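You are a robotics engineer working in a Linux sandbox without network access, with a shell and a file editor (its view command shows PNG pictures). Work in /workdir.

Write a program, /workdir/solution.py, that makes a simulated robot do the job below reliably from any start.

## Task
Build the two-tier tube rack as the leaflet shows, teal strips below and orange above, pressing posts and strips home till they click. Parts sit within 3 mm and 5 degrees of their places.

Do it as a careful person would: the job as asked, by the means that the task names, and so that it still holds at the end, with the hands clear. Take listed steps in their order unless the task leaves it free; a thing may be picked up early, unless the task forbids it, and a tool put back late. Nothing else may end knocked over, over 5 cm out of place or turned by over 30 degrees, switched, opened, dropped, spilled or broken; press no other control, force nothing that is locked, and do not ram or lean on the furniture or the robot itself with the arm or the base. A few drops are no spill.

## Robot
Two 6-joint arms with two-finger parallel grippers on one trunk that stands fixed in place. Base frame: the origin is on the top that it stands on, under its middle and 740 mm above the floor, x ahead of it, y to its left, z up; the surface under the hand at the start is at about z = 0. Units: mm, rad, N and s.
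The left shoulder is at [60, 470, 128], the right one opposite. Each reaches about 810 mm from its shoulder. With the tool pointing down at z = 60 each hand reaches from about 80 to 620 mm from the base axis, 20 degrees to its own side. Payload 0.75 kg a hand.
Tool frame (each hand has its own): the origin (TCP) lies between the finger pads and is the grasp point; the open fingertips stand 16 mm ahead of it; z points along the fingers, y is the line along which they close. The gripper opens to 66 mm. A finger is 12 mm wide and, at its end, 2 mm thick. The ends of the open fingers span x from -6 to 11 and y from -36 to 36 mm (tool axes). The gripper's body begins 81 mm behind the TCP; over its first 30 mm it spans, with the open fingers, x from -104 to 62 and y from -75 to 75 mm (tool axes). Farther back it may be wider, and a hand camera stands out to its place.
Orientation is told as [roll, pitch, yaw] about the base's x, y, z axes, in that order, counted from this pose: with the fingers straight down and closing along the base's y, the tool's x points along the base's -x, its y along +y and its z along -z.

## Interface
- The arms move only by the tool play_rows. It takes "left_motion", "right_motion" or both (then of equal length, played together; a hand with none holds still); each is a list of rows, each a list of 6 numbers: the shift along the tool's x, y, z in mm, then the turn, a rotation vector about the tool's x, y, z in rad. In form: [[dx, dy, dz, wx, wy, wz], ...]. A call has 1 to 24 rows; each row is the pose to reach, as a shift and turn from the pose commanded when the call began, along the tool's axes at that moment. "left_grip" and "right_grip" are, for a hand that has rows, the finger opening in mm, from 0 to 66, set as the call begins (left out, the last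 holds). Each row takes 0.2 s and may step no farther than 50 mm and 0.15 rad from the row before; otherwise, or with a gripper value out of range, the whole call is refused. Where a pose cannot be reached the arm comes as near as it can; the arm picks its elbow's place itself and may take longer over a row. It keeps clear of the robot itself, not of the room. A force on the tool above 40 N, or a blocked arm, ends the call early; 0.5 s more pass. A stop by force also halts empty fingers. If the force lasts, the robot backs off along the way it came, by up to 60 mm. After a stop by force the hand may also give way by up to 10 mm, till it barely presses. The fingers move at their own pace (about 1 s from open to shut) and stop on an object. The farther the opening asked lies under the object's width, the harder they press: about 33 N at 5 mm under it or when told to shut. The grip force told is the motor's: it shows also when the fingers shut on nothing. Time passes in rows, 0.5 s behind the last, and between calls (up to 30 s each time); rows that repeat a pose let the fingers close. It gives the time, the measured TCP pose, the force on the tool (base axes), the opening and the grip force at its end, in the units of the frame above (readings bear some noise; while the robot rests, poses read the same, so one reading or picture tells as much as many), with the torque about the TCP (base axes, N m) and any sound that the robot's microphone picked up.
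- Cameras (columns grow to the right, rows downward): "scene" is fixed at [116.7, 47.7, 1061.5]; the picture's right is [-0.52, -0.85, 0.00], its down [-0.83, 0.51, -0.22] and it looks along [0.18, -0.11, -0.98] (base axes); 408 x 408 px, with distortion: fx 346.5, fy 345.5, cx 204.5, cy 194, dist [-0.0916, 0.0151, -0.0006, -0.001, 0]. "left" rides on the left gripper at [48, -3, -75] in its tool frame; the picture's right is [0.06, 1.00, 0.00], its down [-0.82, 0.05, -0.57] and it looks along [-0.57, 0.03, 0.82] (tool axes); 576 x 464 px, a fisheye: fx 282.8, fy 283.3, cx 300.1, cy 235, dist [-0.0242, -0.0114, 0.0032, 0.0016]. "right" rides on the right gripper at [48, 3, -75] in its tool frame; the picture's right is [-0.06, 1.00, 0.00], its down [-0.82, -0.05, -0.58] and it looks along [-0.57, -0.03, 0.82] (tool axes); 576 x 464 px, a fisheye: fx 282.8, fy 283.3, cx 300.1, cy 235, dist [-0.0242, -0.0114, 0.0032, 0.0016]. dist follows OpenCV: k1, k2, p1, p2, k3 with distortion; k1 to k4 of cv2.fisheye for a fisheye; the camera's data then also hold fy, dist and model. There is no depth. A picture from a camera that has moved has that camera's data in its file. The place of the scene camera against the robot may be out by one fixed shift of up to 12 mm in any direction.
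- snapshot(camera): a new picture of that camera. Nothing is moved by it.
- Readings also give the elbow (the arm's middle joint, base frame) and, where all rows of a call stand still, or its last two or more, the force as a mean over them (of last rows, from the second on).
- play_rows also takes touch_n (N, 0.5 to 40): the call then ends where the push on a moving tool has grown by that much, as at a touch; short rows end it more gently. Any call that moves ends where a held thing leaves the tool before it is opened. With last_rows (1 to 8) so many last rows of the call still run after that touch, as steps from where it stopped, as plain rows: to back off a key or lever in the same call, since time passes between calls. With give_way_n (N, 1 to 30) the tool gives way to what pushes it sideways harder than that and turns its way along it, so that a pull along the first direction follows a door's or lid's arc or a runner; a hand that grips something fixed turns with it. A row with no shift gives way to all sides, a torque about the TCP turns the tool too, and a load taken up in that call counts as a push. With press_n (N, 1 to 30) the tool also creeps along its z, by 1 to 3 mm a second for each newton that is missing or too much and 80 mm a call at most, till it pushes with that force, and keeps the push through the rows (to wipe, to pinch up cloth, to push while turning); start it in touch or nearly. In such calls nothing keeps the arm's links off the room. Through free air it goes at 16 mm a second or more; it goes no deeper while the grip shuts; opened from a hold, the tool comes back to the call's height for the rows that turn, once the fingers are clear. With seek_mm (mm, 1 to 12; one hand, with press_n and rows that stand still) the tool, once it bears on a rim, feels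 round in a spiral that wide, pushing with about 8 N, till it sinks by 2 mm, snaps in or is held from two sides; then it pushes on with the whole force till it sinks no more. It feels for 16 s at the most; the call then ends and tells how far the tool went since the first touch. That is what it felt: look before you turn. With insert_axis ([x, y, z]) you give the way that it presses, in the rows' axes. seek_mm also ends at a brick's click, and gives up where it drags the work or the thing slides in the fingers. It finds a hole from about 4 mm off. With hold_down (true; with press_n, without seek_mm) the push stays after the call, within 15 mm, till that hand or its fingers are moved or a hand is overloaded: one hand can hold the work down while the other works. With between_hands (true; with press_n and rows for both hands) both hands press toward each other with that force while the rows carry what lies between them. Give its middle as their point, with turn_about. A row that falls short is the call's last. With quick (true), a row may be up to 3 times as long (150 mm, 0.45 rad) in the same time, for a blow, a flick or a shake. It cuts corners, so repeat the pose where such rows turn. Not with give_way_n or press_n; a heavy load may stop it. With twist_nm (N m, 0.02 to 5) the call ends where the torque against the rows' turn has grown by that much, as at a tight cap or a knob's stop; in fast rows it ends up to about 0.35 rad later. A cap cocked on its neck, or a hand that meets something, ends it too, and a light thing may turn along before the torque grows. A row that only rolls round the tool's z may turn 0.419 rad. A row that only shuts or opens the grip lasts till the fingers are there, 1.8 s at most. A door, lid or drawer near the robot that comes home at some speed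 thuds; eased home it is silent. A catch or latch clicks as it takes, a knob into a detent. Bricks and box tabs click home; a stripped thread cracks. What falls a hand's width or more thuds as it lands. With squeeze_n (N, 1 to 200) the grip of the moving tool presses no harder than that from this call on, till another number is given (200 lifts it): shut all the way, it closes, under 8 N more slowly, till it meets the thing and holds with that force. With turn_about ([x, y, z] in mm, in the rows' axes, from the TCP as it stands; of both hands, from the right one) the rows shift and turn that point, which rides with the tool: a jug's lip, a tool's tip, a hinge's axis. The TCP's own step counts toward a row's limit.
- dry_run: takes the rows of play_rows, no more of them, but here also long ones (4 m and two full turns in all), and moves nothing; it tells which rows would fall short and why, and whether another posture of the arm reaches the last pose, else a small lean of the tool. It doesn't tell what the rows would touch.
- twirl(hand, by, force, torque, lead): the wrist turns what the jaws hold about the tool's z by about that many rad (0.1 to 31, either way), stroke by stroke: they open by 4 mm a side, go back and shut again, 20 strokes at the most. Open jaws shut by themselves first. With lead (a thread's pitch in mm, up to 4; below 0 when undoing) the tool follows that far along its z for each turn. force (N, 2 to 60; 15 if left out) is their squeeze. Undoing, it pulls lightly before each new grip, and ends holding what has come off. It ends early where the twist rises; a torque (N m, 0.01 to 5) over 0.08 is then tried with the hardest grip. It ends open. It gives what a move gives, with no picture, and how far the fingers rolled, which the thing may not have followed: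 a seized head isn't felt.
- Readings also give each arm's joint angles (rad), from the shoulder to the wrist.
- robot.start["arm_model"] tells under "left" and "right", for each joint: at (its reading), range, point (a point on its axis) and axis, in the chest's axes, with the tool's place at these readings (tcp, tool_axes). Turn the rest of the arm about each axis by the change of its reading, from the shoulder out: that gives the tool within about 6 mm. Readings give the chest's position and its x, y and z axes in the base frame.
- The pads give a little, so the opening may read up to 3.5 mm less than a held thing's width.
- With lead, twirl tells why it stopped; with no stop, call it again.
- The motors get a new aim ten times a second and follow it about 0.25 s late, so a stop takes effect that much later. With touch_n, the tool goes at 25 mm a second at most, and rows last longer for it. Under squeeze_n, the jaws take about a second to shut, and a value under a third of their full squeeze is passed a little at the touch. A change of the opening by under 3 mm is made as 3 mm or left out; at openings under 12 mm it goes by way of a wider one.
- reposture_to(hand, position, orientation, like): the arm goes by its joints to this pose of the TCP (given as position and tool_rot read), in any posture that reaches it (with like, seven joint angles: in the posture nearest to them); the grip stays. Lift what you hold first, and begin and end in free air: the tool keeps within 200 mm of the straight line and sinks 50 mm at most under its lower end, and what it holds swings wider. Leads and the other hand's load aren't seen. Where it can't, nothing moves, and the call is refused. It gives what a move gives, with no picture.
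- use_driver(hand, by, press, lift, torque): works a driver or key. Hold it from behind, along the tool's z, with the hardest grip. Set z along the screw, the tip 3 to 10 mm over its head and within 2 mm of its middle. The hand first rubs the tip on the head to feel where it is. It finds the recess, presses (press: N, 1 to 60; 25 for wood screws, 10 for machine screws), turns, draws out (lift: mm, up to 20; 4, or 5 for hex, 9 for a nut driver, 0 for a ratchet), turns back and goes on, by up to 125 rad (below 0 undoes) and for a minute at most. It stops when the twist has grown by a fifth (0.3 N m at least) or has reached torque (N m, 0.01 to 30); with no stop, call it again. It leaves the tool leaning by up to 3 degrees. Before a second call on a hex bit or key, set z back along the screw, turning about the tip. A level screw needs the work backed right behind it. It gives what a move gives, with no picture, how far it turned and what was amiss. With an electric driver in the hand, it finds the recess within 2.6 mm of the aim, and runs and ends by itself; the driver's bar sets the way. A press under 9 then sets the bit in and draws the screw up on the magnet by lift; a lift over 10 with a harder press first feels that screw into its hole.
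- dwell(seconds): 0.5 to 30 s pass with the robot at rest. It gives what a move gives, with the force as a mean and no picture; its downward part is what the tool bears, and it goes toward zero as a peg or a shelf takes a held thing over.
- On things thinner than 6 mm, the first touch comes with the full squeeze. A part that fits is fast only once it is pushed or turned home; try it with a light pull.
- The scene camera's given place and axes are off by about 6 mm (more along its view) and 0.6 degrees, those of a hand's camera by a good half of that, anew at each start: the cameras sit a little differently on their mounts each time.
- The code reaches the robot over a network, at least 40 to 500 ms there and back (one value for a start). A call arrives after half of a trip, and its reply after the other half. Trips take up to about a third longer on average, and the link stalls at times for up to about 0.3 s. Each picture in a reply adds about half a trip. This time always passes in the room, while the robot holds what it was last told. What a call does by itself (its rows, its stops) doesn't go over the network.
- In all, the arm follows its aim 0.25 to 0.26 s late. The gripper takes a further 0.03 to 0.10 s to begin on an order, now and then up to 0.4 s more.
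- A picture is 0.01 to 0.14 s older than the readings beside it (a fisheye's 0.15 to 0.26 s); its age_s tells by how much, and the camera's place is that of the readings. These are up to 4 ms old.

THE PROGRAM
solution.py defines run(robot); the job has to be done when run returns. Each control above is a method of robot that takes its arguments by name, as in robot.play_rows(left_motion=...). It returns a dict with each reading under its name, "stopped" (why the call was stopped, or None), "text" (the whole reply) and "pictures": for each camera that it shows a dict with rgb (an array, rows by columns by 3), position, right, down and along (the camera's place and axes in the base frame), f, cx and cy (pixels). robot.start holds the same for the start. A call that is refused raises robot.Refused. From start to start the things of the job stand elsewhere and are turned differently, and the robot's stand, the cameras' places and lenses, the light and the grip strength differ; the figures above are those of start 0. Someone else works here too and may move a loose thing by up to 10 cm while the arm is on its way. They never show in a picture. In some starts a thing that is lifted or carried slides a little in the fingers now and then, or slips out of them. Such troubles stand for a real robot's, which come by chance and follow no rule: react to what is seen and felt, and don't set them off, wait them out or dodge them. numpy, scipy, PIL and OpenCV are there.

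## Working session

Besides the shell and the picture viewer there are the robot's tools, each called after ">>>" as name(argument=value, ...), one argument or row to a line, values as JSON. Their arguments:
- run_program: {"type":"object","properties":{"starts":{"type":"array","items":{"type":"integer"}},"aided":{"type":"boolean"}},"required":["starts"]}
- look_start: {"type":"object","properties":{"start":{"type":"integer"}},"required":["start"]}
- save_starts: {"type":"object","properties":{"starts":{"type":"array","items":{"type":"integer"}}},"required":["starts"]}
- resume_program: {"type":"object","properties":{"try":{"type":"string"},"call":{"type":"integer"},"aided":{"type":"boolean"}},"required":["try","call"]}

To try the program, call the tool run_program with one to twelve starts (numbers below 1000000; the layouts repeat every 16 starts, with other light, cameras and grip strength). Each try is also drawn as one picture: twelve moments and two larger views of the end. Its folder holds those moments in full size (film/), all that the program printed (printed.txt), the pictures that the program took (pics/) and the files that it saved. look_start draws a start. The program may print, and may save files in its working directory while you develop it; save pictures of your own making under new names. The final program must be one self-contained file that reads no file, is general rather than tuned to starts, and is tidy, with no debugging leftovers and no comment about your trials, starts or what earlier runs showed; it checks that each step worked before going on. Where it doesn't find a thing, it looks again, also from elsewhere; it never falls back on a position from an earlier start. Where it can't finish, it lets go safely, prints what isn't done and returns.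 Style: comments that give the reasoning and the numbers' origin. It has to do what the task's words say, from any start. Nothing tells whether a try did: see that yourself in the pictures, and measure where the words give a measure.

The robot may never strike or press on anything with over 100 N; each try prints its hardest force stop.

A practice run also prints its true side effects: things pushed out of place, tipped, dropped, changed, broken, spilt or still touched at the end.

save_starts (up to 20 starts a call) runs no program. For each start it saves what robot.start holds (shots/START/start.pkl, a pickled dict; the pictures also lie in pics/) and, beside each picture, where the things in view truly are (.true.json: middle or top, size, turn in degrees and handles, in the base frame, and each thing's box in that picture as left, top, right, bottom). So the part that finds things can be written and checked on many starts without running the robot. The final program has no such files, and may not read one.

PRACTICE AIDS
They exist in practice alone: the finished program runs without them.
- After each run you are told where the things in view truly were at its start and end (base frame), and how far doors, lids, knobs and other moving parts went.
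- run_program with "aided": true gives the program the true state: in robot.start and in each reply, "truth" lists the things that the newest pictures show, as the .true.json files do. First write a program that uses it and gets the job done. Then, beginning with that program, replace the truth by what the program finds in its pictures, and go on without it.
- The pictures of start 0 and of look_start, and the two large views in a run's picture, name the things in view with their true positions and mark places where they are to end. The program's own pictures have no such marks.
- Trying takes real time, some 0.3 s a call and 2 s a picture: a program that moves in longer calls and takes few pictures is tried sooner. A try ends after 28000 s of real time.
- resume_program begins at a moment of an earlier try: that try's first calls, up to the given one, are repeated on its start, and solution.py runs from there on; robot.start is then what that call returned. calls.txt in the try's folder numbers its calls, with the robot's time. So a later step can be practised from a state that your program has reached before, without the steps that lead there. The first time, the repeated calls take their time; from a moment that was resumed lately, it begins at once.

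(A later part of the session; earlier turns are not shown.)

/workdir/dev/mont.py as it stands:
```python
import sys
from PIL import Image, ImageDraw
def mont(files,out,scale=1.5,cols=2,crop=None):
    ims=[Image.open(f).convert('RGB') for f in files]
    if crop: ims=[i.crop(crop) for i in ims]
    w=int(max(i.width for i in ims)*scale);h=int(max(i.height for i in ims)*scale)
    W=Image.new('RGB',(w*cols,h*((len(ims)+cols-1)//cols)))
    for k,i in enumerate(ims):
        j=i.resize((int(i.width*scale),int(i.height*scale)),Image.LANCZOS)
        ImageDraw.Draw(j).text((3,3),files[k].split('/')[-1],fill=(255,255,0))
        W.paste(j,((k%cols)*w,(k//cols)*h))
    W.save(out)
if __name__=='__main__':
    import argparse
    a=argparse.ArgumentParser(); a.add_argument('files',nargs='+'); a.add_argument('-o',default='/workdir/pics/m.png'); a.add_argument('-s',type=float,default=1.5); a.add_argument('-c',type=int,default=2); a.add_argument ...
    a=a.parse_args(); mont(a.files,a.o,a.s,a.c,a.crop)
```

View /workdir/pics/m.png

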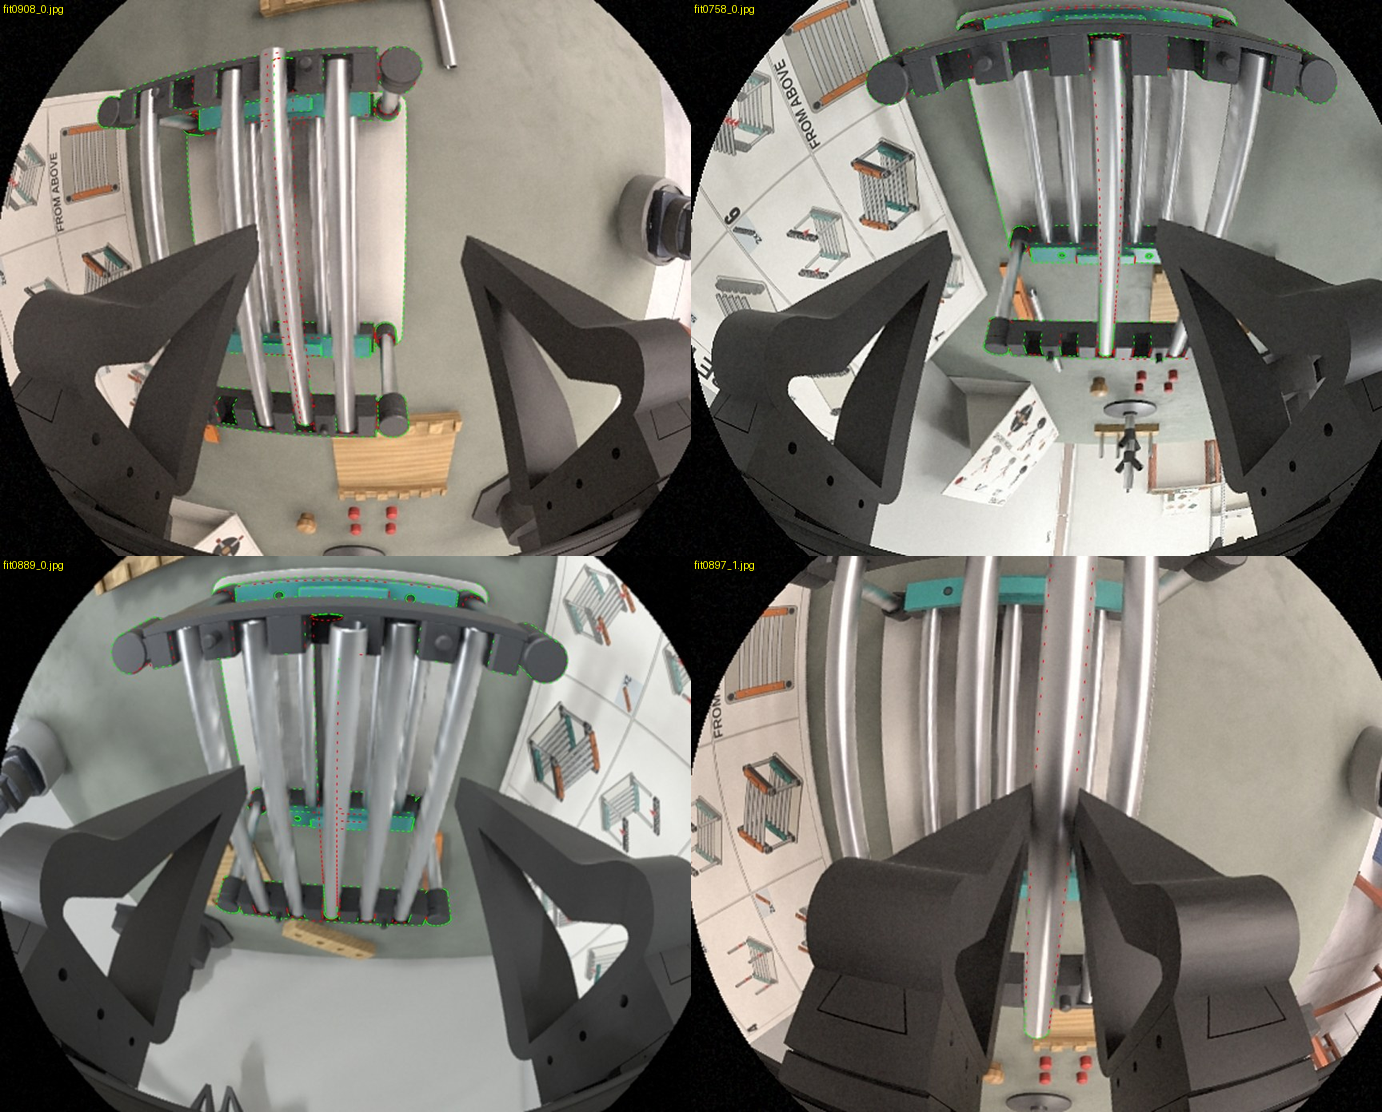

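```bash
cd /workdir; cat src/b_fit.py
```

```text
# ---------------------------------------------------------------- shapes

WHITE, BLACK, STEEL, TEAL, ORANGE, FINGER, NOTHING = range(7)
# An edge shows against what lies behind, against a dark recess, or against its own side face. A steel flank
# mirrors what lies beside it; what shows is the band that mirrors the room, some 1.2 mm farther in (0.2 in the hand).
OUTLINE, RECESS, CREASE, BAND = range(4)
BAND_INSET, BAND_DOUBT = 1.2, 0.7


class Shape:
    """A part as boxes and upright cylinders (to tell what hides what), and as points on its edges."""

    def __init__(self, material):
        self.material = material
        self.boxes = np.zeros((0, 2, 3))
        self.cylinders = np.zeros((0, 5))    # x, y, radius, bottom, top
        self.flanks = np.zeros((0, 4))       # x, y, radius, z of points on a cylinder's outline
        self.edges = np.zeros((0, 13))       # point, tangent, into the main face, into the other face, kind

    def box(self, low, high):
        self.boxes = np.r_[self.boxes, [[np.minimum(low, high), np.maximum(low, high)]]]

    def cylinder(self, x, y, radius, bottom, top, points=0):
        self.cylinders = np.r_[self.cylinders, [[x, y, radius, bottom, top]]]
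        for z in bottom + (top - bottom) * (np.arange(points) + 0.5) / max(points, 1):
            self.flanks = np.r_[self.flanks, [[x, y, radius, z]]]

    def _add(self, *columns):
        n = len(columns[0])
        self.edges = np.r_[self.edges, np.column_stack(
            [np.broadcast_to(c, (n, 3)) for c in columns[:4]] + [np.full(n, columns[4])])]

    def line(self, a, b, main, other, points, kind=OUTLINE):
        a, b = np.array(a, float), np.array(b, float)
        self._add(a + np.outer((np.arange(points) + 0.5) / points, b - a), unit(b - a), main, other, kind)

    def arc(self, middle, radius, main, other, points, kind=OUTLINE, span=(0, 2 * np.pi)):
        """Like line, on a level circle; the faces' directions are given as (outward, upward)."""
        a = span[0] + (span[1] - span[0]) * (np.arange(points) + 0.5) / points
        out = np.column_stack([np.cos(a), np.sin(a), 0 * a])
        up = np.array([0, 0, 1.0])
        self._add(middle + radius * out, np.cross(up, out), main[0] * out + main[1] * up,
                  other[0] * out + other[1] * up, kind)

    def edges_from(self, eye):
        """The edge points, with those of the cylinders' outlines as they are seen from `eye`."""
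        if not len(self.flanks):
            return self.edges
        x, y, r, z = np.tile(self.flanks, (2, 1)).T
        side = np.repeat([1, -1], len(self.flanks))
        a = np.arctan2(eye[1] - y, eye[0] - x) + side * np.arccos(
            np.minimum(r / np.hypot(eye[0] - x, eye[1] - y), 1))
        out = np.column_stack([np.cos(a), np.sin(a), 0 * a])
        points = np.column_stack([x, y, z]) + r[:, None] * out
        kind = np.full(len(a), BAND if self.material == STEEL else OUTLINE)
        return np.r_[self.edges, np.column_stack([points, np.tile([0, 0, 1], (len(a), 1)), -out, -out, kind])]

    def hits(self, eye, rays, shrink=0.2):
        """How far along each ray (in ray lengths) the part begins; it is shrunk so as not to hide its own edges."""
        rays = np.where(np.abs(rays) < 1e-9, 1e-9, rays)
        first = np.full(len(rays), np.inf)
        if len(self.boxes):
            a = (self.boxes[:, 0] + shrink - eye) / rays[:, None]
            b = (self.boxes[:, 1] - shrink - eye) / rays[:, None]
            enter, leave = np.minimum(a, b).max(2), np.maximum(a, b).min(2)
            first = np.where((enter < leave) & (enter > 0), enter, np.inf).min(1)
        if len(self.cylinders):
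            x, y, r, bottom, top = self.cylinders.T
            dx, dy, dz = rays.T[:, :, None]
            square = dx * dx + dy * dy
            mid = ((x - eye[0]) * dx + (y - eye[1]) * dy) / square
            half = mid * mid - ((x - eye[0]) ** 2 + (y - eye[1]) ** 2 - (r - shrink) ** 2) / square
            root = np.sqrt(np.maximum(half, 0))
            a, b = (bottom + shrink - eye[2]) / dz, (top - shrink - eye[2]) / dz
            enter = np.maximum(mid - root, np.minimum(a, b))
            leave = np.minimum(mid + root, np.maximum(a, b))
            first = np.minimum(first, np.where((half > 0) & (enter < leave) & (enter > 0), enter, np.inf).min(1))
        return first


X, Y, Z = np.eye(3)


# ---------------------------------------------------------------- fitting shapes to a picture

class Body:
    """Shapes that move as one, with their pose and its covariance (steps as in `nudged`).

    A body that is `carried` has its pose in the camera's axes. One with no covariance stays where it
    is, and one that is not `traced` only hides others.
    """

    def __init__(self, pieces, place, cov=None, carried=False, traced=True):
        self.pieces, self.place, self.cov = pieces, place, cov
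        self.carried, self.traced = carried, traced
        self.seen = self.support = self.firmness = self.evidence = 0


GREY = np.full(3, 1 / 3)
HUE = {TEAL: np.array([-1.0, 0.5, 0.5]), ORANGE: np.array([1.0, -0.3, -0.7])}


def contrast(material, behind, kind, folded):
    """The colour step expected from an edge's far side to its main face: (usable, direction or 0 for any)."""
    step = np.zeros((len(kind), 3))
    alike = behind == material
    if material == STEEL:
        step[kind == RECESS] = GREY
        return ~folded | (kind == RECESS), step
    if material in HUE:
        step[:] = np.where(alike[:, None], GREY, HUE[material])
        return ~alike | (kind != OUTLINE), step
    if material == WHITE:
        step[:] = GREY
        return behind != STEEL, step
    if material == FINGER:
        step[:] = -GREY
        return behind != BLACK, step
    step[:] = np.where(alike[:, None], GREY, -GREY)
    for hue in HUE:
        step[behind == hue] = -HUE[hue]
    return np.where(alike, kind == RECESS, behind != STEEL), step


def visible_edges(picture, camera, bodies, mask=None, inset=BAND_INSET):
    """The edge points that the camera should see: where, across which direction, and how they move."""
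    to_camera = inverse(camera)
    frames = [b.place if b.carried else to_camera @ b.place for b in bodies]
    solids = [(shape, frames[i] @ local) for i, b in enumerate(bodies) for shape, local in b.pieces]
    owners = [i for i, b in enumerate(bodies) for _ in b.pieces]
    rows = []
    for k, (shape, T) in enumerate(solids):
        if bodies[owners[k]].traced and len(shape.edges):
            e = shape.edges_from(inverse(T)[:3, 3])
            turned = (e[:, :12].reshape(-1, 4, 3) @ T[:3, :3].T).reshape(-1, 12)
            turned[:, :3] += T[:3, 3]
            rows.append(np.column_stack([turned, e[:, 12], np.full(len(e), k)]))
    e = np.concatenate(rows)
    uv = picture.pixels(e[:, :3])
    keep = picture.inside(uv) & (e[:, 2] > 15)
    material = np.array([shape.material for shape, _ in solids])
    if mask is not None:
        at = np.clip(uv, 0, [picture.width - 1, picture.height - 1]).astype(int)
        # The camera looks in between the fingers, so they cannot hide the ends of a rod that they hold.
        held = np.array([bodies[i].carried and m in (STEEL, FINGER) for i, m in zip(owners, material)])
        keep &= (mask[at[:, 1], at[:, 0]] == 0) | (held[e[:, 13].astype(int)] & (e[:, 12] != BAND))
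    e, uv = e[keep], uv[keep]
    points, piece = e[:, :3], e[:, 13].astype(int)

    depth = np.array([shape.hits(inverse(T)[:3, 3], points @ T[:3, :3]) for shape, T in solids])
    behind = np.where(np.isfinite(depth.min(0)), material[depth.argmin(0)], NOTHING)
    lens = np.stack([picture.pixels(points + 0.1 * axis) - uv for axis in np.eye(3)], -1) / 0.1
    along = np.einsum("nij,nj->ni", lens, e[:, 3:6])
    across = unit(along[:, ::-1] * [1, -1])
    slope = np.einsum("ni,nij->nj", across, lens)
    sign = np.where((slope * e[:, 6:9]).sum(1) < 0, -1.0, 1.0)[:, None]
    across, slope = across * sign, slope * sign
    folded = (slope * e[:, 9:12]).sum(1) < 0
    # An edge seen end on has no direction in the picture.
    keep = (depth.min(0) > 0.9995) & (np.linalg.norm(along, axis=1) > 0.3 * np.linalg.norm(slope, axis=1))
    # A face's direction vector may carry its width; the edges of a sliver cannot be told apart.
    for face, shown in ((e[:, 6:9], True), (e[:, 9:12], folded)):
        keep &= ~(shown & (np.linalg.norm(face, axis=1) > 1.5) & (np.abs((slope * face).sum(1)) < 3.5))
    step = np.zeros((len(e), 3))
    for m in set(material[piece]):
        mine = material[piece] == m
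        usable, step[mine] = contrast(m, behind[mine], e[mine, 12], folded[mine])
        keep[mine] &= usable
    owner = np.array(owners)[piece]

    moves = np.zeros((len(e), 1 + len(bodies), 6))
    for i, body in enumerate(bodies):
        mine = owner == i
        g = slope[mine] @ frames[i][:3, :3]
        moves[mine, 1 + i] = np.c_[g, np.cross(apply(inverse(frames[i]), points[mine]), g)]
        if not body.carried:
            moves[mine, 0] = -np.c_[slope[mine], np.cross(points[mine], slope[mine])]
    band = (e[:, 12] == BAND) * np.linalg.norm(slope, axis=1)
    inset = inset - np.array([body.carried for body in bodies])[owner]
    # A rod's many flank points say little that is new; its few end points fix its range and its place lengthwise.
    worth = np.where(band > 0, 0.3, np.where(material[piece] == STEEL, 1.5, 1.0))
    found = dict(uv=uv + (inset * band)[:, None] * across, across=across, step=step, owner=owner, piece=piece,
                 worth=worth, band=band, steel=(material[piece] == STEEL) & (behind == NOTHING) & (e[:, 12] != RECESS),
                 moves=np.column_stack([moves.reshape(len(e), 6 + 6 * len(bodies)), band]))
    return {name: value[keep] for name, value in found.items()}


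def edge_strength(picture, edges, reach):
    """For each edge point, the expected kind of contrast at whole pixels up to `reach` across it."""
    across = edges["across"][:, None]
    line = edges["uv"][:, None] + np.arange(-reach, reach + 1)[None, :, None] * across
    # The band on a steel flank fades over a millimetre or two, so from close by it is read on a coarser scale.
    size = np.maximum(edges["band"], 1)[:, None, None]
    outer, inner = [sum(picture.colours(line + size * (k * across + t * across[..., ::-1] * [1, -1]))
                        for t in (-1.3, 0, 1.3)) / 3 for k in (-1, 1)]
    change = (inner - outer) / 2
    strength = np.maximum(np.einsum("nsc,nc->ns", change, edges["step"]), 0)
    free = ~edges["step"].any(1)
    strength[free] = np.sqrt((change[free] ** 2).mean(2))
    # Steel is bluer than the table and the wood; highlights and shadows leave the hue alone.
    steel = edges["steel"]
    gain = np.log((inner[steel] + 8) / (outer[steel] + 8))
    strength[steel] = np.maximum(0.2 * strength[steel] + 75 * (gain[..., 2] - gain[..., 1]), 0)
    return strength * picture.inside(line, 0)


def edge_peaks(strength):
    """Peaks of each profile: a weight of 0 to 1 at its pixel, and its exact offset."""
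    left, mid, right = strength[:, :-2], strength[:, 1:-1], strength[:, 2:]
    peak = (mid > left) & (mid >= right)
    offset = np.arange(mid.shape[1]) - mid.shape[1] // 2 + peak * 0.5 * (right - left) / np.maximum(
        2 * mid - left - right, 1e-6)
    # Grain gives slopes of about 1 grey level a pixel; 4 is a clear edge. Weak peaks beside strong ones count less.
    nearby = cv2.dilate(mid.astype(np.float32), np.ones((1, 9), np.uint8))
    return peak * mid ** 2 / (mid ** 2 + 3.0 ** 2) * np.sqrt(mid / np.maximum(nearby, 1e-6)), offset


def best_step(moves, worth, weight, offset, start, rng):
    """The step, in units of the prior, that lays most edge points on peaks; tried from many random ones."""
    n, size = moves.shape
    reach = weight.shape[1] // 2
    grid = np.arange(-reach, reach + 0.01, 0.5)
    steps = np.r_[np.zeros((1, size)), rng.normal(size=(150, size)) * rng.uniform(0.2, 1.3, (150, 1)) - start]
    rows = np.arange(n) * len(grid)
    for blur, kept in ((3.0, 60), (1.8, 16), (1.0, 1)):
        if blur > reach / 2.5 and kept > 1:
            continue
        near = np.exp(-0.5 * ((grid - np.arange(-reach, reach + 1)[:, None]) / blur) ** 2)
        mass = weight @ near
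        pull = ((weight * offset) @ near - mass * grid) / (mass + 0.3)
        gain = np.log(1 + np.minimum(mass, 1) / 0.3)
        weighted = moves * worth[:, None] * 0.35 / blur ** 2
        solve = np.linalg.inv(0.5 * weighted.T @ moves + np.eye(size))
        for _ in range(7):
            at = np.clip(np.rint((steps @ moves.T + reach) * 2), 0, len(grid) - 1).astype(int) + rows
            steps = steps + (pull.ravel()[at] @ weighted - steps - start) @ solve
        shift = steps @ moves.T
        at = np.clip(np.rint((shift + reach) * 2), 0, len(grid) - 1).astype(int) + rows
        score = 0.35 * (gain.ravel()[at] * (np.abs(shift) < reach)) @ worth - 0.5 * ((steps + start) ** 2).sum(1)
        steps = steps[np.argsort(-score)[:kept]]
    return steps[0]


def nearest_peaks(weight, offset, shift, blur):
    """For each edge point the best peak near `shift`: its offset, and how far it is to be trusted."""
    close = weight / (1 + ((offset - shift[:, None]) / blur) ** 2) ** 2
    best = close.argmax(1)
    rows = np.arange(len(best))
    return offset[rows, best], close[rows, best]


def shares_found(across, found):
    """The share of the edge points that were found: of all, and of those that run in the worst direction."""
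    angles = np.arange(0, np.pi, np.pi / 12)
    weights = (across @ np.array([np.cos(angles), np.sin(angles)])) ** 4
    return found.sum() / max(len(found), 1), ((found @ weights + 1) / (weights.sum(0) + 2)).min() * found.any()


def align(picture, camera, camera_cov, bodies, mask=None, searches=2):
    """Fits the camera's and the bodies' poses to the picture's edges, each held by its covariance.

    The bodies are changed in place. Returns the camera's pose and the covariance of all steps, the
    camera's first.
    """
    covs = [camera_cov] + [np.zeros((6, 6)) if b.cov is None else b.cov for b in bodies]
    root = np.diag([0.0] * 6 * len(covs) + [BAND_DOUBT])
    for i, cov in enumerate(covs):
        values, vectors = np.linalg.eigh(cov)
        root[6 * i:6 * i + 6, 6 * i:6 * i + 6] = vectors * np.sqrt(np.maximum(values, 0))
    root = root[:, np.abs(root).sum(0) > 0]
    priors = [camera] + [b.place for b in bodies]
    state, rng = np.zeros(root.shape[1]), np.random.default_rng(0)
    normal = np.eye(len(state))
    for turn in range(searches + 2):
        edges = visible_edges(picture, camera, bodies, mask, BAND_INSET + root[-1] @ state)
        if len(edges["uv"]) < 8:
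            for body in bodies:
                body.seen = body.support = body.firmness = body.evidence = 0
            break
        moves = edges["moves"] @ root
        doubt = np.percentile(np.linalg.norm(moves, axis=1), 98)
        reach = int(np.clip(2.5 * doubt / (1 + turn), 5, 45)) if turn < searches else 5
        weight, offset = edge_peaks(edge_strength(picture, edges, reach))
        step = best_step(moves, edges["worth"], weight, offset, state, rng) if turn < searches else np.zeros(len(state))
        for blur in (1.5, 1.2, 1.0, 1.0):
            target, trust = nearest_peaks(weight, offset, moves @ step, blur)
            # Neighbouring points err alike, so each counts as if it were good to 1 pixel only.
            weighted = moves * (trust * edges["worth"])[:, None]
            normal = weighted.T @ moves + np.eye(len(state))
            step = np.linalg.solve(normal, target @ weighted - state)
        state = state + step
        poses = [nudged(T, s) for T, s in zip(priors, (root[:-1] @ state).reshape(-1, 6))]
        camera = poses[0]
        for i, body in enumerate(bodies):
            mine = edges["owner"] == i
            body.place, body.seen, body.evidence = poses[1 + i], int(mine.sum()), trust[mine] @ edges["worth"][mine]
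            body.support, body.firmness = shares_found(edges["across"][mine], trust[mine] > 0.25)
    return camera, root @ np.linalg.solve(normal, root.T)
```

```bash
cd /workdir; cat src/e_find.py; sed -n '/^class Thing/,$p' src/c_shapes.py
```

```text
# ---------------------------------------------------------------- finding things on the table

CELL = 2.0      # mm a pixel in a plan view
GROUND = np.stack(np.meshgrid(np.arange(-60, 760, CELL), np.arange(-780, 560, CELL), indexing="ij"), -1)


class Shot(Picture):
    """A hand camera's picture with its fingers masked; the arm's calibration gives `camera` and `cov`."""

    def __init__(self, data, arm):
        super().__init__(data)
        self.arm, self.q = arm, arm.q
        self.mask = finger_mask(self, arm.mount, arm.opening)
        self.locate()

    def locate(self):
        self.camera = self.arm.true_pose(self.q) @ self.arm.mount
        self.cov = self.arm.calibration.camera_cov(self.arm, self.q, False)

    def laid_out(self, points):
        """What it shows at a grid of points: log brightness, log red/green, log blue/green, and 1 where that holds."""
        uv, white = self.pixels(apply(inverse(self.camera), points)), self.arm.white
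        r, g, b = np.moveaxis(np.log(self.colours(uv, self.rgb.astype(np.float32)) + 8), -1, 0)
        valid = self.inside(uv) & (self.colours(uv, self.mask) == 0)
        return np.dstack([(r + g + b) / 3, r - g - white[0], b - g - white[1], valid]).astype(np.float32)

    def shows(self, points):
        uv = self.pixels(apply(inverse(self.camera), points))
        return self.inside(uv, 8) & (self.colours(uv[None], self.mask)[0] == 0)

    def range_of(self, place):
        return np.linalg.norm(place[:3, 3] - self.camera[:3, 3])


class PlanView:
    """A picture laid out on a level plane."""

    def __init__(self, shot, height):
        self.height = height
        image = shot.laid_out(np.dstack([GROUND, np.full(GROUND.shape[:2], float(height))]))
        # Beyond 55 degrees from the vertical, things hide each other and a pixel covers several mm.
        image[..., 3] *= np.linalg.norm(GROUND - shot.camera[:2, 3], axis=-1) < 1.43 * (shot.camera[2, 3] - height)
        left, top, columns, rows = cv2.boundingRect(image[..., 3].astype(np.uint8))
        self.crop = np.s_[top:top + max(rows, 1), left:left + max(columns, 1)]
        self.image, self.corner = image[self.crop].copy(), GROUND[top, left]

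    def turned(self, angle):
        """The view resampled with its rows running along `angle`, and the map from (row, column) to base x, y."""
        axes = np.array([[-np.sin(angle), np.cos(angle)], [np.cos(angle), np.sin(angle)]]).T
        size = np.ceil(np.abs(axes.T) @ self.image.shape[:2]).astype(int) + 2
        shift = np.array(self.image.shape[:2]) / 2 - axes @ size / 2
        warp = np.column_stack([axes, shift])[::-1][:, [1, 0, 2]]
        image = cv2.warpAffine(self.image, warp, tuple(size[::-1].tolist()),
                               flags=cv2.INTER_LINEAR | cv2.WARP_INVERSE_MAP)
        return image, np.column_stack([CELL * axes, self.corner + CELL * shift])


def box_mean(image, along, across):
    return cv2.blur(image, (int(along / CELL) | 1, int(across / CELL) | 1), borderType=cv2.BORDER_CONSTANT)


def both_sides(image, distance, axis=0):
    return np.roll(image, int(distance / CELL), axis), np.roll(image, -int(distance / CELL), axis)


def ramp(x, low, high):
    return np.clip((x - low) / (high - low), 0, 1)


def best_peaks(score, to_base, angle, least):
    rows, columns = np.nonzero((score > least) & (score == cv2.dilate(score, np.ones((9, 31), np.uint8))))
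    return [(score[r, c], to_base @ [r, c, 1], angle) for r, c in zip(rows, columns)]


def find_plates(view):
    """Places where a bright plate lies between two dark rails, the likeliest first."""
    found = []
    for angle in np.arange(0, np.pi, np.pi / 36):
        image, to_base = view.turned(angle)
        valid = (image[..., 3] > 0.99).astype(np.float32)

        def level(along, across):
            seen = box_mean(valid, along, across)
            return np.where(seen > 0.3, box_mean(image[..., 0] * valid, along, across) / (seen + 1e-6), np.nan)

        rails = np.fmax(*both_sides(level(16, 170), RAIL_X, 1))
        rims = np.fmin(*both_sides(level(150, 24), 86))
        beyond = np.fmax(*both_sides(level(150, 20), 122))
        middle = level(150, 150)
        score = np.minimum(middle, rims) - rails + 1.5 * np.minimum(rims - beyond, 0.5)
        found += best_peaks(np.nan_to_num(score).astype(np.float32), to_base, angle, 0.5)
    return [pose((*xy, 0), rot_z(angle)) for _, xy, angle in sorted(found, key=lambda f: -f[0])]


def bar_evidence(image, kind):
    """How much each pixel looks like the middle line of such a part lying along the rows, from 0 to 1.

    Against the white plate, the table has red/green -0.06 and blue/green -0.07, wood 0.25 and -0.5,
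    steel 0 and 0.04; the strips' red/green is beyond 0.6 either way; a rail is half as bright as the table.
    """
    core = box_mean(image, 10, 6)
    light, red, blue = core[..., 0], core[..., 1], core[..., 2]
    if kind in RODS:
        sides = [np.max([ramp(blue - s[..., 2], 0.02, 0.07), ramp(np.abs(red - s[..., 1]), 0.12, 0.25),
                         ramp(np.abs(light - s[..., 0]), 0.15, 0.35) * ramp(blue, -0.03, 0.01)], axis=0)
                 for s in both_sides(core, 12)]
        around = np.minimum(*both_sides(light, 22))
        return (np.minimum(*sides) * ramp(blue, -0.12, -0.04) * ramp(np.abs(red), 0.25, 0.12)
                * ramp(light - around, -0.6, -0.35))
    if kind == "rail":
        wide = box_mean(image[..., 0], 14, 18)
        return ramp(np.minimum(*both_sides(light, 22)) - wide, 0.15, 0.5) * ramp(np.abs(red), 0.25, 0.12)
    coloured = ramp(image[..., 1] * (1 if kind == "orange strip" else -1), 0.42, 0.6)
    return box_mean(coloured, 2, 18) - np.minimum(*both_sides(box_mean(coloured, 2, 6), 20))


def bar_scores(image, kind):
    """For a part with its middle at each pixel: the share of its length that shows, and the share that is in view."""
    valid = (box_mean(image[..., 3], 10, 26) > 0.99).astype(np.float32)
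    evidence, length = bar_evidence(image, kind) * valid, LENGTH[kind]
    overrun = np.maximum(*both_sides(box_mean(evidence, 24, 2), length / 2 + 16, 1))
    return (box_mean(1.3 * evidence - 0.3 * valid, length, 6) - 0.2 * overrun).astype(np.float32), box_mean(valid, length, 6)


def find_bars(view, kinds):
    """Parts lying flat: (score, kind, place)."""
    found = []
    for angle in np.arange(0, np.pi, np.pi / 60):
        image, to_base = view.turned(angle)
        for kind in kinds:
            for value, xy, _ in best_peaks(bar_scores(image, kind)[0], to_base, angle, 0.33):
                found.append((value, kind, pose((*xy, view.height if kind in RODS else 0), rot_z(angle))))
    return found


def trace_bar(shot, kind, place, along, across):
    """The best place for a lying part within so many mm of this one, and the share of it that shows there."""
    x, y = np.meshgrid(np.arange(-220, 220.1, CELL), np.arange(-60, 60.1, CELL))
    score, in_view = bar_scores(shot.laid_out(apply(place, np.dstack([x, y, 0 * x + 8 * (kind not in RODS)]))), kind)
    near = (np.abs(x) <= along) & (np.abs(y) <= across)
    best = np.unravel_index(np.where(near, score - 2e-4 * np.hypot(x, y), -1).argmax(), x.shape)
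    return place @ pose((x[best], y[best], 0)), score[best] / max(in_view[best], 0.2)


def find_post_tops(shots):
    """Standing posts: a dark hole at a post's height that several pictures agree on."""
    votes, views = np.zeros(GROUND.shape[:2]), np.zeros(GROUND.shape[:2])
    for shot in shots:
        view = PlanView(shot, POST_FOOT + POST_LENGTH)
        light, size = view.image[..., 0], cv2.getStructuringElement(cv2.MORPH_ELLIPSE, (9, 9))
        hole = cv2.morphologyEx(cv2.GaussianBlur(light, (0, 0), 1.0), cv2.MORPH_BLACKHAT, size)
        valid = cv2.erode(view.image[..., 3], size, borderValue=0)
        votes[view.crop] += valid * cv2.GaussianBlur(cv2.dilate(ramp(hole, 0.15, 0.7), np.ones((3, 3))), (0, 0), 0.7)
        views[view.crop] += valid
    score = (votes / (views + 1.2)).astype(np.float32)
    peaks = (score > 0.25) & (score == cv2.dilate(score, np.ones((13, 13), np.uint8)))
    return [(value, "post", standing_at(*xy)) for value, xy in zip(score[peaks], GROUND[peaks])]


class Thing(Body):
    """A loose part, one in the rack (placed in the rack's axes), or a held one (in the tool's)."""

    def __init__(self, kind, place, cov=None, held=False):
        super().__init__(PIECES[kind], place, cov)
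        self.kind, self.length = kind, LENGTH[kind]
        self.misses = 0.0       # for each grasp, a cost for the times that it has failed
        self.source = None      # where a held part was taken from
        if kind == "post" and self.standing and not held:
            self.pieces, self.place = STANDING_POST, standing_at(*place[:2, 3])

    @property
    def standing(self):
        return abs(self.place[2, 0]) > 0.8

    def line(self, count=2):
        return apply(self.place, np.outer(np.linspace(-0.5, 0.5, count), X * self.length))

    def doubt(self, scale=1.0):
        """How far off a place from a plan view may be: strips and rails lie flat, rods may lie on other things."""
        if self.standing:       # in the block; its ring tells little about its height
            return spread(0.5, 3 * scale, 3 * scale, 0, 0.01, 0.01)
        if self.kind in RODS:
            return spread(8 * scale, 4 * scale, 6, 0, 0.04, 0.03 * scale)
        return spread(5 * scale, 4 * scale, 1, 0.01, 0.01, 0.04 * scale)

    def overlaps(self, other, gap):
        """Whether a good part of this thing lies within `gap` of the other's middle line."""
        points = apply(inverse(other.place), self.line(9))
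        off = np.hypot(np.maximum(np.abs(points[:, 0]) - other.length / 2, 0),
                       np.hypot(points[:, 1], points[:, 2] * other.standing))
        if self.standing:
            off = np.linalg.norm((self.line(9) - other.place[:3, 3])[:, :2], axis=1)
        return (off < gap).mean() > 0.4

    def fit(self, shots, others=()):
        """Refines the pose picture by picture, the fullest view first; gives the share of edges found."""
        shares = [shot.shows(self.line(7)).mean() / shot.range_of(self.place) for shot in shots]
        seen = found = 0
        hiding = [Body(other.pieces, other.place, traced=False) for other in others]
        for i in np.argsort(shares)[::-1][:4]:
            if shares[i] > 0.5 * max(shares):
                _, cov = align(shots[i], shots[i].camera, shots[i].cov, [self] + hiding, shots[i].mask)
                self.cov = cov[6:12, 6:12]
                seen, found = seen + self.seen, found + self.seen * self.support
        self.seen, self.support = seen, found / max(seen, 1)
        return self.support
```

```bash
cd /workdir; awk '$1>=853 && $1<=872' runs/018_start2/debug.txt | cut -c1-200 | grep -v candidate; python3 dev/mont.py runs/018_start33/fit0884_0.jpg runs/018_start33/fit0886_0.jpg $(ls runs/018_start2/fit086[68]_0.jpg) -s 0.8 -c 2 -o pics/m.png; sed -n 1,95p src/c_shapes.py
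```

```text
853     rack 524 0.78 0.72 [-1.   0.3  0. ]
853     check 96 0.82 [ 0.6 -1.4 -2.3] [ 0.6 -0.9  0.1]
853 tube [6.4] left [248.8 297.1   5. ] cost 6.4 seat [  0.    0.  135.6] grasp [-0.3  0.  -0.9] [47.3  0.  10.4]
856     refit 0.85 102 0.66 [-3.4 12.6 -6.9] [245.5 309.7  -1.9] [-2.7  0. ]
858     refit -0.15 102 0.34 [ 0.4 -2.6 -0.8] [245.9 307.1  -2.7] [-0.6 -0. ]
858 SETBACK a tube is no longer where it was
863 tube [4.9] left [252.  303.8   8.3] cost 4.9 seat [  0.    0.  135.6] grasp [-0.2  0.  -1. ] [45.3  0.  10.9]
866     refit 0.87 102 0.73 [-5.  10.7  7.6] [247.  314.5  15.9] [-1.1  0. ]
868     refit 0.83 104 0.52 [ 2.5 -1.9  0.1] [249.5 312.6  16. ] [-0.1 -0. ]
871     refit 0.76 84 0.46 [-1.  -0.1  0.5] [248.5 312.5  16.5] [-0.2  0. ]


# ---------------------------------------------------------------- the kit
# Sizes in mm, measured in close pictures of the parts. The rack's axes: x along the tubes, y along
# the rails, z up from the table under its middle.

PLATE_TOP = 6.0
RAIL_X = 105.0          # the rails' middle lines
RAIL_TOP = 24.5         # above a rail's foot
POCKET_FLOOR = 11.6
POCKET_PITCH = 28.0
POST_Y = 87.0
PIN_Y = 42.0
POST_FOOT = 6.0         # a post's lower end, in its socket and in the wooden block alike
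UPPER_FOOT = 118.0      # an upper rail's foot
TUBE_LENGTH, POST_LENGTH, TUBE_RADIUS = 220.0, 130.0, 6.0


def plate_shape():
    s, a, b, r, z = Shape(WHITE), 122.0, 104.0, 12.7, PLATE_TOP
    s.box((-a, r - b, 0), (a, b - r, z))
    s.box((r - a, -b, 0), (a - r, b, z))
    for k in (1, -1):
        s.line((k * a, r - b, z), (k * a, b - r, z), -k * X, -3 * Z, 30)
        s.line((r - a, k * b, z), (a - r, k * b, z), -k * Y, -3 * Z, 40)
    for i, (u, v) in enumerate([(1, 1), (-1, 1), (-1, -1), (1, -1)]):
        s.arc((u * (a - r), v * (b - r), z), r, (-1, 0), (0, -3), 4, span=(i * np.pi / 2, (i + 1) * np.pi / 2))
    return s


def rail_shape(upper):
    """A rail with its back wall towards +x. An upper one stands on its bosses, whose sockets face down."""
    s, side, wall, end, top, floor = Shape(BLACK), 9.93, 5.93, 75.6, RAIL_TOP, POCKET_FLOOR
    foot, boss_top = (1.5, 24.6) if upper else (0.0, 20.0)
    s.box((-side, -end, foot), (side, end, floor))
    s.box((wall, -end, foot), (side, end, top))
    ys = np.r_[-end, np.add.outer(np.arange(-2, 3) * POCKET_PITCH, [-6.57, 6.57]).ravel(), end]
    for a, b in ys.reshape(-1, 2):
        s.box((-side, a, foot), (side, b, top))
        s.line((-side, a + 1, top), (-side, b - 1, top), X, -Z, 3)
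    for a, b in ys[1:-1].reshape(-1, 2):
        s.line((-side, a + 1, floor), (-side, b - 1, floor), X, -Z, 3)
        s.line((wall, a + 1, top), (wall, b - 1, top), X, -Z, 3, RECESS)
        for y, k in ((a, -1), (b, 1)):
            s.line((1 - side, y, top), (wall - 1, y, top), k * Y, -Z, 3, RECESS)
            s.line((-side, y, floor + 1), (-side, y, top - 1), k * Y, X, 2, RECESS)
    s.line((side, -end, top), (side, end, top), -X, -Z, 26)
    for k in (1, -1):
        s.line((k * side, -end, foot), (k * side, end, foot), Z, -k * X, 26)
        s.line((-side, k * end, top), (side, k * end, top), -k * Y, -Z, 5)
        for x in (side, -side):
            s.line((x, k * end, 3), (x, k * end, top - 2), -k * Y, -np.sign(x) * X, 3)
        s.cylinder(0, k * POST_Y, 10.05, 0, boss_top, 5)
        s.arc((0, k * POST_Y, boss_top), 10.05, (-1, 0), (0, -1), 18)
        s.arc((0, k * POST_Y, 0), 10.05, (0, 1), (-1, 0), 18)
        if not upper:
            s.arc((0, k * POST_Y, boss_top), 7.4, (1, 0), (0, -1), 10, RECESS)
        s.cylinder(0, k * PIN_Y, 2.6, top - 1, 32.0, 2)
    return s


def strip_shape(hue):
    """A strip along y, with the rib that serves as its handle."""
    s = Shape(hue)
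    for a, b, low, top, n in ((9.95, 72.0, 1.5, 8.1, 26), (5.6, 27.8, 7.0, 13.7, 10)):
        s.box((-a, -b, low), (a, b, top))
        for k in (1, -1):
            s.line((k * a, -b, top), (k * a, b, top), -k * X, -Z, n, CREASE)
            s.line((1 - a, k * b, top), (a - 1, k * b, top), -k * Y, -Z, int(a * 0.8), CREASE)
    for k in (1, -1):
        s.line((k * 9.95, -72, 1.5), (k * 9.95, 72, 1.5), 6.6 * Z, -k * X, 13)
        s.line((-9, k * 72, 1.5), (9, k * 72, 1.5), 6.6 * Z, -k * Y, 4)
        s.arc((0, k * PIN_Y, 8.1), 3.0, (1, 0), (0, -1), 10, RECESS)
    return s


def rod_shape(length, top_only=False):
    """A tube or post along z, about its middle."""
    s = Shape(STEEL)
    s.cylinder(0, 0, TUBE_RADIUS, -length / 2, length / 2, 0 if top_only else int(length / 5))
    for k in (1,) if top_only else (1, -1):
        s.arc((0, 0, k * length / 2), TUBE_RADIUS, (0, -k), (-1, 0), 16)
        s.arc((0, 0, k * length / 2), 5.35, (1, 0), (0, -k), 16, RECESS)
    return s


def sleeve_shape(length):
    """A rod in the rack, a little too thick: it also blots out the rack's edges right beside it."""
    s = Shape(STEEL)
    s.cylinder(0, 0, TUBE_RADIUS + 1.5, -length / 2 - 1.5, length / 2 + 1.5)
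    return s


PLATE, LOWER_RAIL, UPPER_RAIL = plate_shape(), rail_shape(False), rail_shape(True)
STRIPS = {hue: strip_shape(hue) for hue in HUE}
```

View /workdir/pics/m.png

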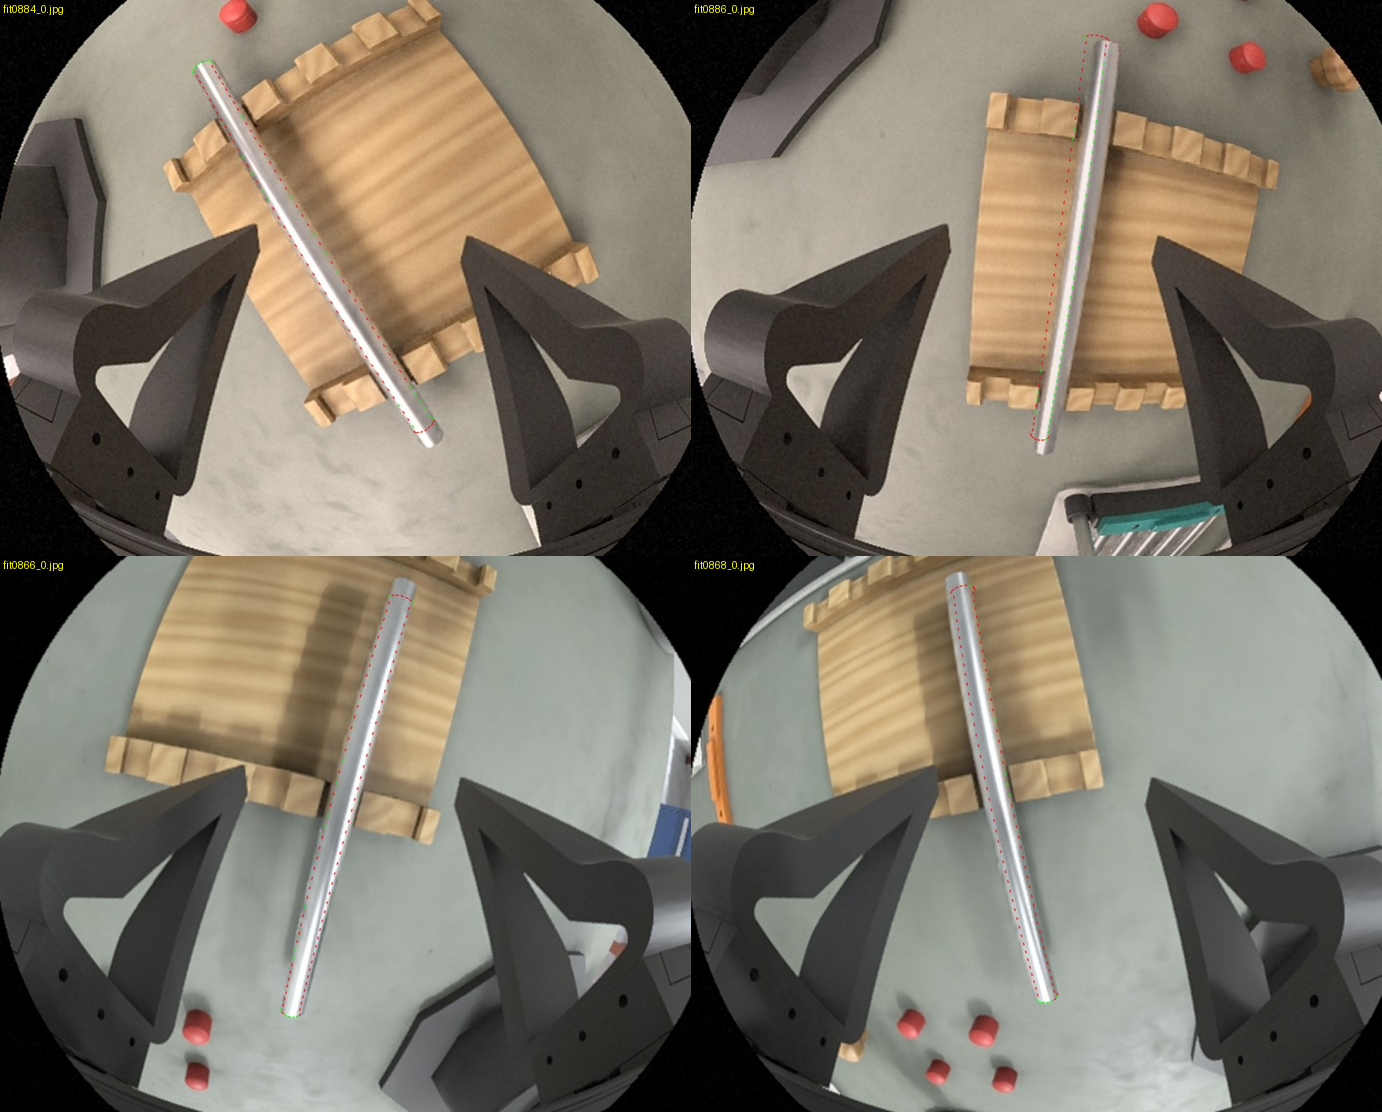

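```bash
cd /workdir; cat dev/replay.py dev/cases.py dev/v2.py; sed -n '/^class Picture/,$p' src/a_vis.py; grep -n "^def " src/a_vis.py; sed -n 96,118p src/c_shapes.py
```

```text
# python3 dev/replay.py RUN : replays a run with its own solution.py and saves the vision cases
import sys,os,pickle,copy,tempfile,numpy as np,cv2
run_dir=os.path.abspath('/workdir/runs/'+sys.argv[1])
L=[]
with open(run_dir+'/log.pkl','rb') as f:
    while True:
        try: L.append(pickle.load(f))
        except Exception: break
def unpack(r):
    r=dict(r)
    if r.get('pictures'): r['pictures']={k:dict(v,rgb=cv2.imdecode(v['rgb'],1)) for k,v in r['pictures'].items()}
    return r
class Refused(Exception): pass
class End(BaseException): pass
class Fake:
    Refused=Refused
    def __init__(s): s.start=unpack(L[0][2]); s.n=0
    def __getattr__(s,name):
        def call(**kw):
            s.n+=1
            if s.n>=len(L) or L[s.n][0]!=name: raise End(f'{s.n} {name}')
            return unpack(L[s.n][2])
        return call
src=open(run_dir+'/solution.py').read().split('# ---- development only')[0]
G={'__name__':'sol'}; exec(compile(src,'sol','exec'),G)
G['say']=lambda *a:None
fake=Fake(); cases=[]
def common(job,shot):
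    arm=shot.arm
    n=fake.n
    while L[n][0]!='snapshot': n-=1
    return dict(run=sys.argv[1],n=n,side=arm.side,camera=shot.camera.copy(),cov=shot.cov.copy(),mount=arm.mount.copy(),opening=arm.opening,white=arm.white.copy(),tool=arm.true_pose(),
        rack=job.calibration.rack,loose=[(t.kind,t.place.copy()) for t in job.loose],built=[(t.kind,t.place.copy()) for t in job.built],truth=L[n][2].get('truth'),pic=L[n][2]['pictures'][arm.side])
J=G['Job']
_r,_s=J.refit,J.sight_load
def refit(job,thing,shot,*a,**k):
    c=common(job,shot); c.update(what='refit',kind=thing.kind,place=thing.place.copy(),index=job.loose.index(thing),args=a,ok=False); cases.append(c)
    x=_r(job,thing,shot,*a,**k); c.update(ok=True,after=thing.place.copy()); return x
def sight_load(job,arm,shot):
    c=common(job,shot); c.update(what='load',kind=arm.load.kind,place=arm.load.place.copy(),lcov=arm.load.cov.copy(),lid=id(arm.load)); cases.append(c); keep.append(arm.load)
    x=_s(job,arm,shot); c.update(after=arm.load.place.copy()); return x
keep=[]
J.refit,J.sight_load=refit,sight_load
cv2.setNumThreads(1)
try: G['run'](fake)
except End as e: print('end at',e,'of',len(L))
print(sys.argv[1],len(cases),fake.n,len(L))
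pickle.dump(cases,open(run_dir+'/cases.pkl','wb'))
exec(open('/workdir/dev/env.py').read())
cv2.setNumThreads(1)
def load_cases(pattern='runs/01[6-9]_*'):
    C=[]
    for r in sorted(glob.glob('/workdir/'+pattern)):
        try: C+=pickle.load(open(r+'/cases.pkl','rb'))
        except FileNotFoundError: pass
    return C
class FArm: pass
def shot_of(c):
    s=Picture(unpack(c['pic'])); s.__class__=Shot; a=FArm(); a.white=c['white']; a.mount=c['mount']; a.opening=c['opening']; s.arm=a
    s.mask=finger_mask(s,c['mount'],c['opening']); s.camera=c['camera']; s.cov=c['cov']; return s
def world_of(c):
    w=World.__new__(World); w.calibration=Calibration(); w.calibration.set_rack(c['rack'],(1,1,.01))
    w.loose=[Thing(k,p) for k,p in c['loose']]; w.built=[Thing(k,p) for k,p in c['built']]; return w
def true_of(c,centre,word='tube'):
    T=[t for t in c['truth'] if word in t['name']]
    if not T: return None
    t=min(T,key=lambda t:np.linalg.norm(np.array(t['centre'])-centre)); return t
exec(open('/workdir/dev/cases.py').read())
C={(int(c['run'][9:]),c['n']):c for c in load_cases() if c['what']=='refit' and c['kind']=='tube'}
ims=[]
for key in eval(sys.argv[1]):
    c=C[key]; shot=shot_of(c); p=upright('tube',c.get('after',c['place']))
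    g=np.stack(np.meshgrid(np.arange(-150,150,1/3),np.arange(-18,18,1/3),[0]),-1)[:,:,0]
    uv=shot.pixels(apply(inverse(shot.camera)@p,g)); im=shot.colours(uv)
    l=np.log(cv2.blur(im,(9,3))+8); hue=np.clip(128+600*(l[...,2]-l[...,1]-c['white'][1]),0,255)
    im=np.clip(im/255,0,1)**0.75*255
    im=np.hstack([im,np.dstack([hue]*3)]).astype(np.uint8).copy()
    for o in (0,900):
        for x in (120,780): im[:12,x+o]=(255,0,0); im[-12:,x+o]=(255,0,0)
        for y in (36,72): im[y,o:o+25]=(255,0,0)
    cv2.putText(im,str(key),(30,14),0,0.5,(255,255,0)); ims.append(im)
tile(ims,cols=1)
class Picture:
    """One camera picture with its lens; `place` is the camera's pose (x right, y down, z along)."""

    def __init__(self, data):
        self.rgb = np.asarray(data["rgb"], np.uint8)
        self.smooth = cv2.GaussianBlur(self.rgb.astype(np.float32), (0, 0), 0.6)
        self.height, self.width = self.rgb.shape[:2]
        self.focal = np.array([data["f"], data.get("fy", data["f"])])
        self.centre = np.array([data["cx"], data["cy"]])
        self.dist = np.asarray(data["dist"], float)
        self.fisheye = data["model"] == "fisheye"
        u, _, vt = np.linalg.svd(np.column_stack([data["right"], data["down"], data["along"]]))
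        self.place = pose(data["position"], u @ vt)

    def pixels(self, points):
        """Pixels of points given in the camera's axes (OpenCV's two lens models)."""
        x, y, z = points[..., 0], points[..., 1], points[..., 2]
        k = self.dist
        if self.fisheye:
            r = np.maximum(np.hypot(x, y), 1e-9)
            t = np.minimum(np.arctan2(r, z), 1.5)
            t2 = t * t
            s = t * (1 + t2 * (k[0] + t2 * (k[1] + t2 * (k[2] + t2 * k[3])))) / r
            return np.stack([x * s, y * s], -1) * self.focal + self.centre
        z = np.maximum(z, 1.0)
        x, y = x / z, y / z
        r2 = np.minimum(x * x + y * y, 2.0)
        s = 1 + r2 * (k[0] + r2 * (k[1] + r2 * k[4]))
        return np.stack([x * s + 2 * k[2] * x * y + k[3] * (r2 + 2 * x * x),
                         y * s + 2 * k[3] * x * y + k[2] * (r2 + 2 * y * y)], -1) * self.focal + self.centre

    def inside(self, uv, margin=3):
        ok = ((uv[..., 0] > margin) & (uv[..., 0] < self.width - 1 - margin)
              & (uv[..., 1] > margin) & (uv[..., 1] < self.height - 1 - margin))
        if self.fisheye:
            ok &= np.linalg.norm(uv - self.centre, axis=-1) < 292 - margin
        return ok

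    def colours(self, uv, image=None):
        uv = np.asarray(uv, np.float32)
        flat = uv.reshape(-1, uv.shape[-2], 2)
        got = cv2.remap(self.smooth if image is None else image, flat, None, cv2.INTER_LINEAR,
                        borderMode=cv2.BORDER_REPLICATE)
        return got.reshape(uv.shape[:-1] + got.shape[2:])
9:def pose(position=(0, 0, 0), rotation=None):
17:def rot_x(a):
21:def rot_y(a):
25:def rot_z(a):
29:def rot_vec(w):
33:def inverse(T):
37:def apply(T, points):
43:def shifted(T, by):
49:def nudged(T, step):
54:def step_to(A, B):
60:def unit(v):
65:def spread(*sigmas):
TUBE, POST = rod_shape(TUBE_LENGTH), rod_shape(POST_LENGTH)


def rail_place(side, height):
    """A rail on the rack's side +1 or -1, its pockets facing inward."""
    return pose((side * RAIL_X, 0, height), rot_z(0 if side > 0 else np.pi))


def standing_at(x, y):
    """The place of an upright post."""
    return pose((x, y, POST_FOOT + POST_LENGTH / 2), rot_y(-np.pi / 2))


BASE = [(PLATE, pose())] + [(LOWER_RAIL, rail_place(side, PLATE_TOP)) for side in (1, -1)]

# A loose part's own axes: x along it, z up from its underside (a rod's: from its middle line); a rail's
# back wall is on the -y side.
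ALONG = pose(rotation=rot_z(-np.pi / 2))
PIECES = {"tube": [(TUBE, pose(rotation=rot_y(np.pi / 2)))], "post": [(POST, pose(rotation=rot_y(np.pi / 2)))],
          "teal strip": [(STRIPS[TEAL], ALONG)], "orange strip": [(STRIPS[ORANGE], ALONG)],
          "rail": [(UPPER_RAIL, ALONG)]}
LENGTH = {"tube": TUBE_LENGTH, "post": POST_LENGTH, "teal strip": 144.0, "orange strip": 144.0, "rail": 194.0}
RODS = ("tube", "post")
```

```bash
cd /workdir; ls runs/018_start7/solution.py; time (for s in 7 8 11 36 0 33 2 6; do echo 018_start$s; done | OMP_NUM_THREADS=1 OPENBLAS_NUM_THREADS=1 xargs -P2 -n1 python3 dev/replay.py 2>&1 | tail -30)
```

```text
runs/018_start7/solution.py
The rack is built.
018_start7 137 920 921
The rack is built.
018_start8 118 839 840
The rack is built.
018_start36 137 911 912
The rack is built.
018_start11 161 1056 1057
The rack is built.
018_start0 122 831 832
Not done: a orange strip could not be put in (a orange strip does not go in). Not built in: 1 x orange strip.
018_start2 418 2624 2625
Not done: a orange strip could not be put in (a orange strip is no longer where it was). Not built in: 1 x orange strip.
018_start33 194 1556 1557
Not done: a teal strip could not be put in (stopped in row 11 (right hand): the force on the tool passed its limit at 40 N (the readings are from after the stop); the commanded pose is now the measured one). Not built in: 5 x tube, 4 x post, 1 x teal strip, 2 x orange strip, 2 x rail.
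018_start6 43 270 271
real	4m31.950s
user	8m20.534s
sys	0m8.920s
```

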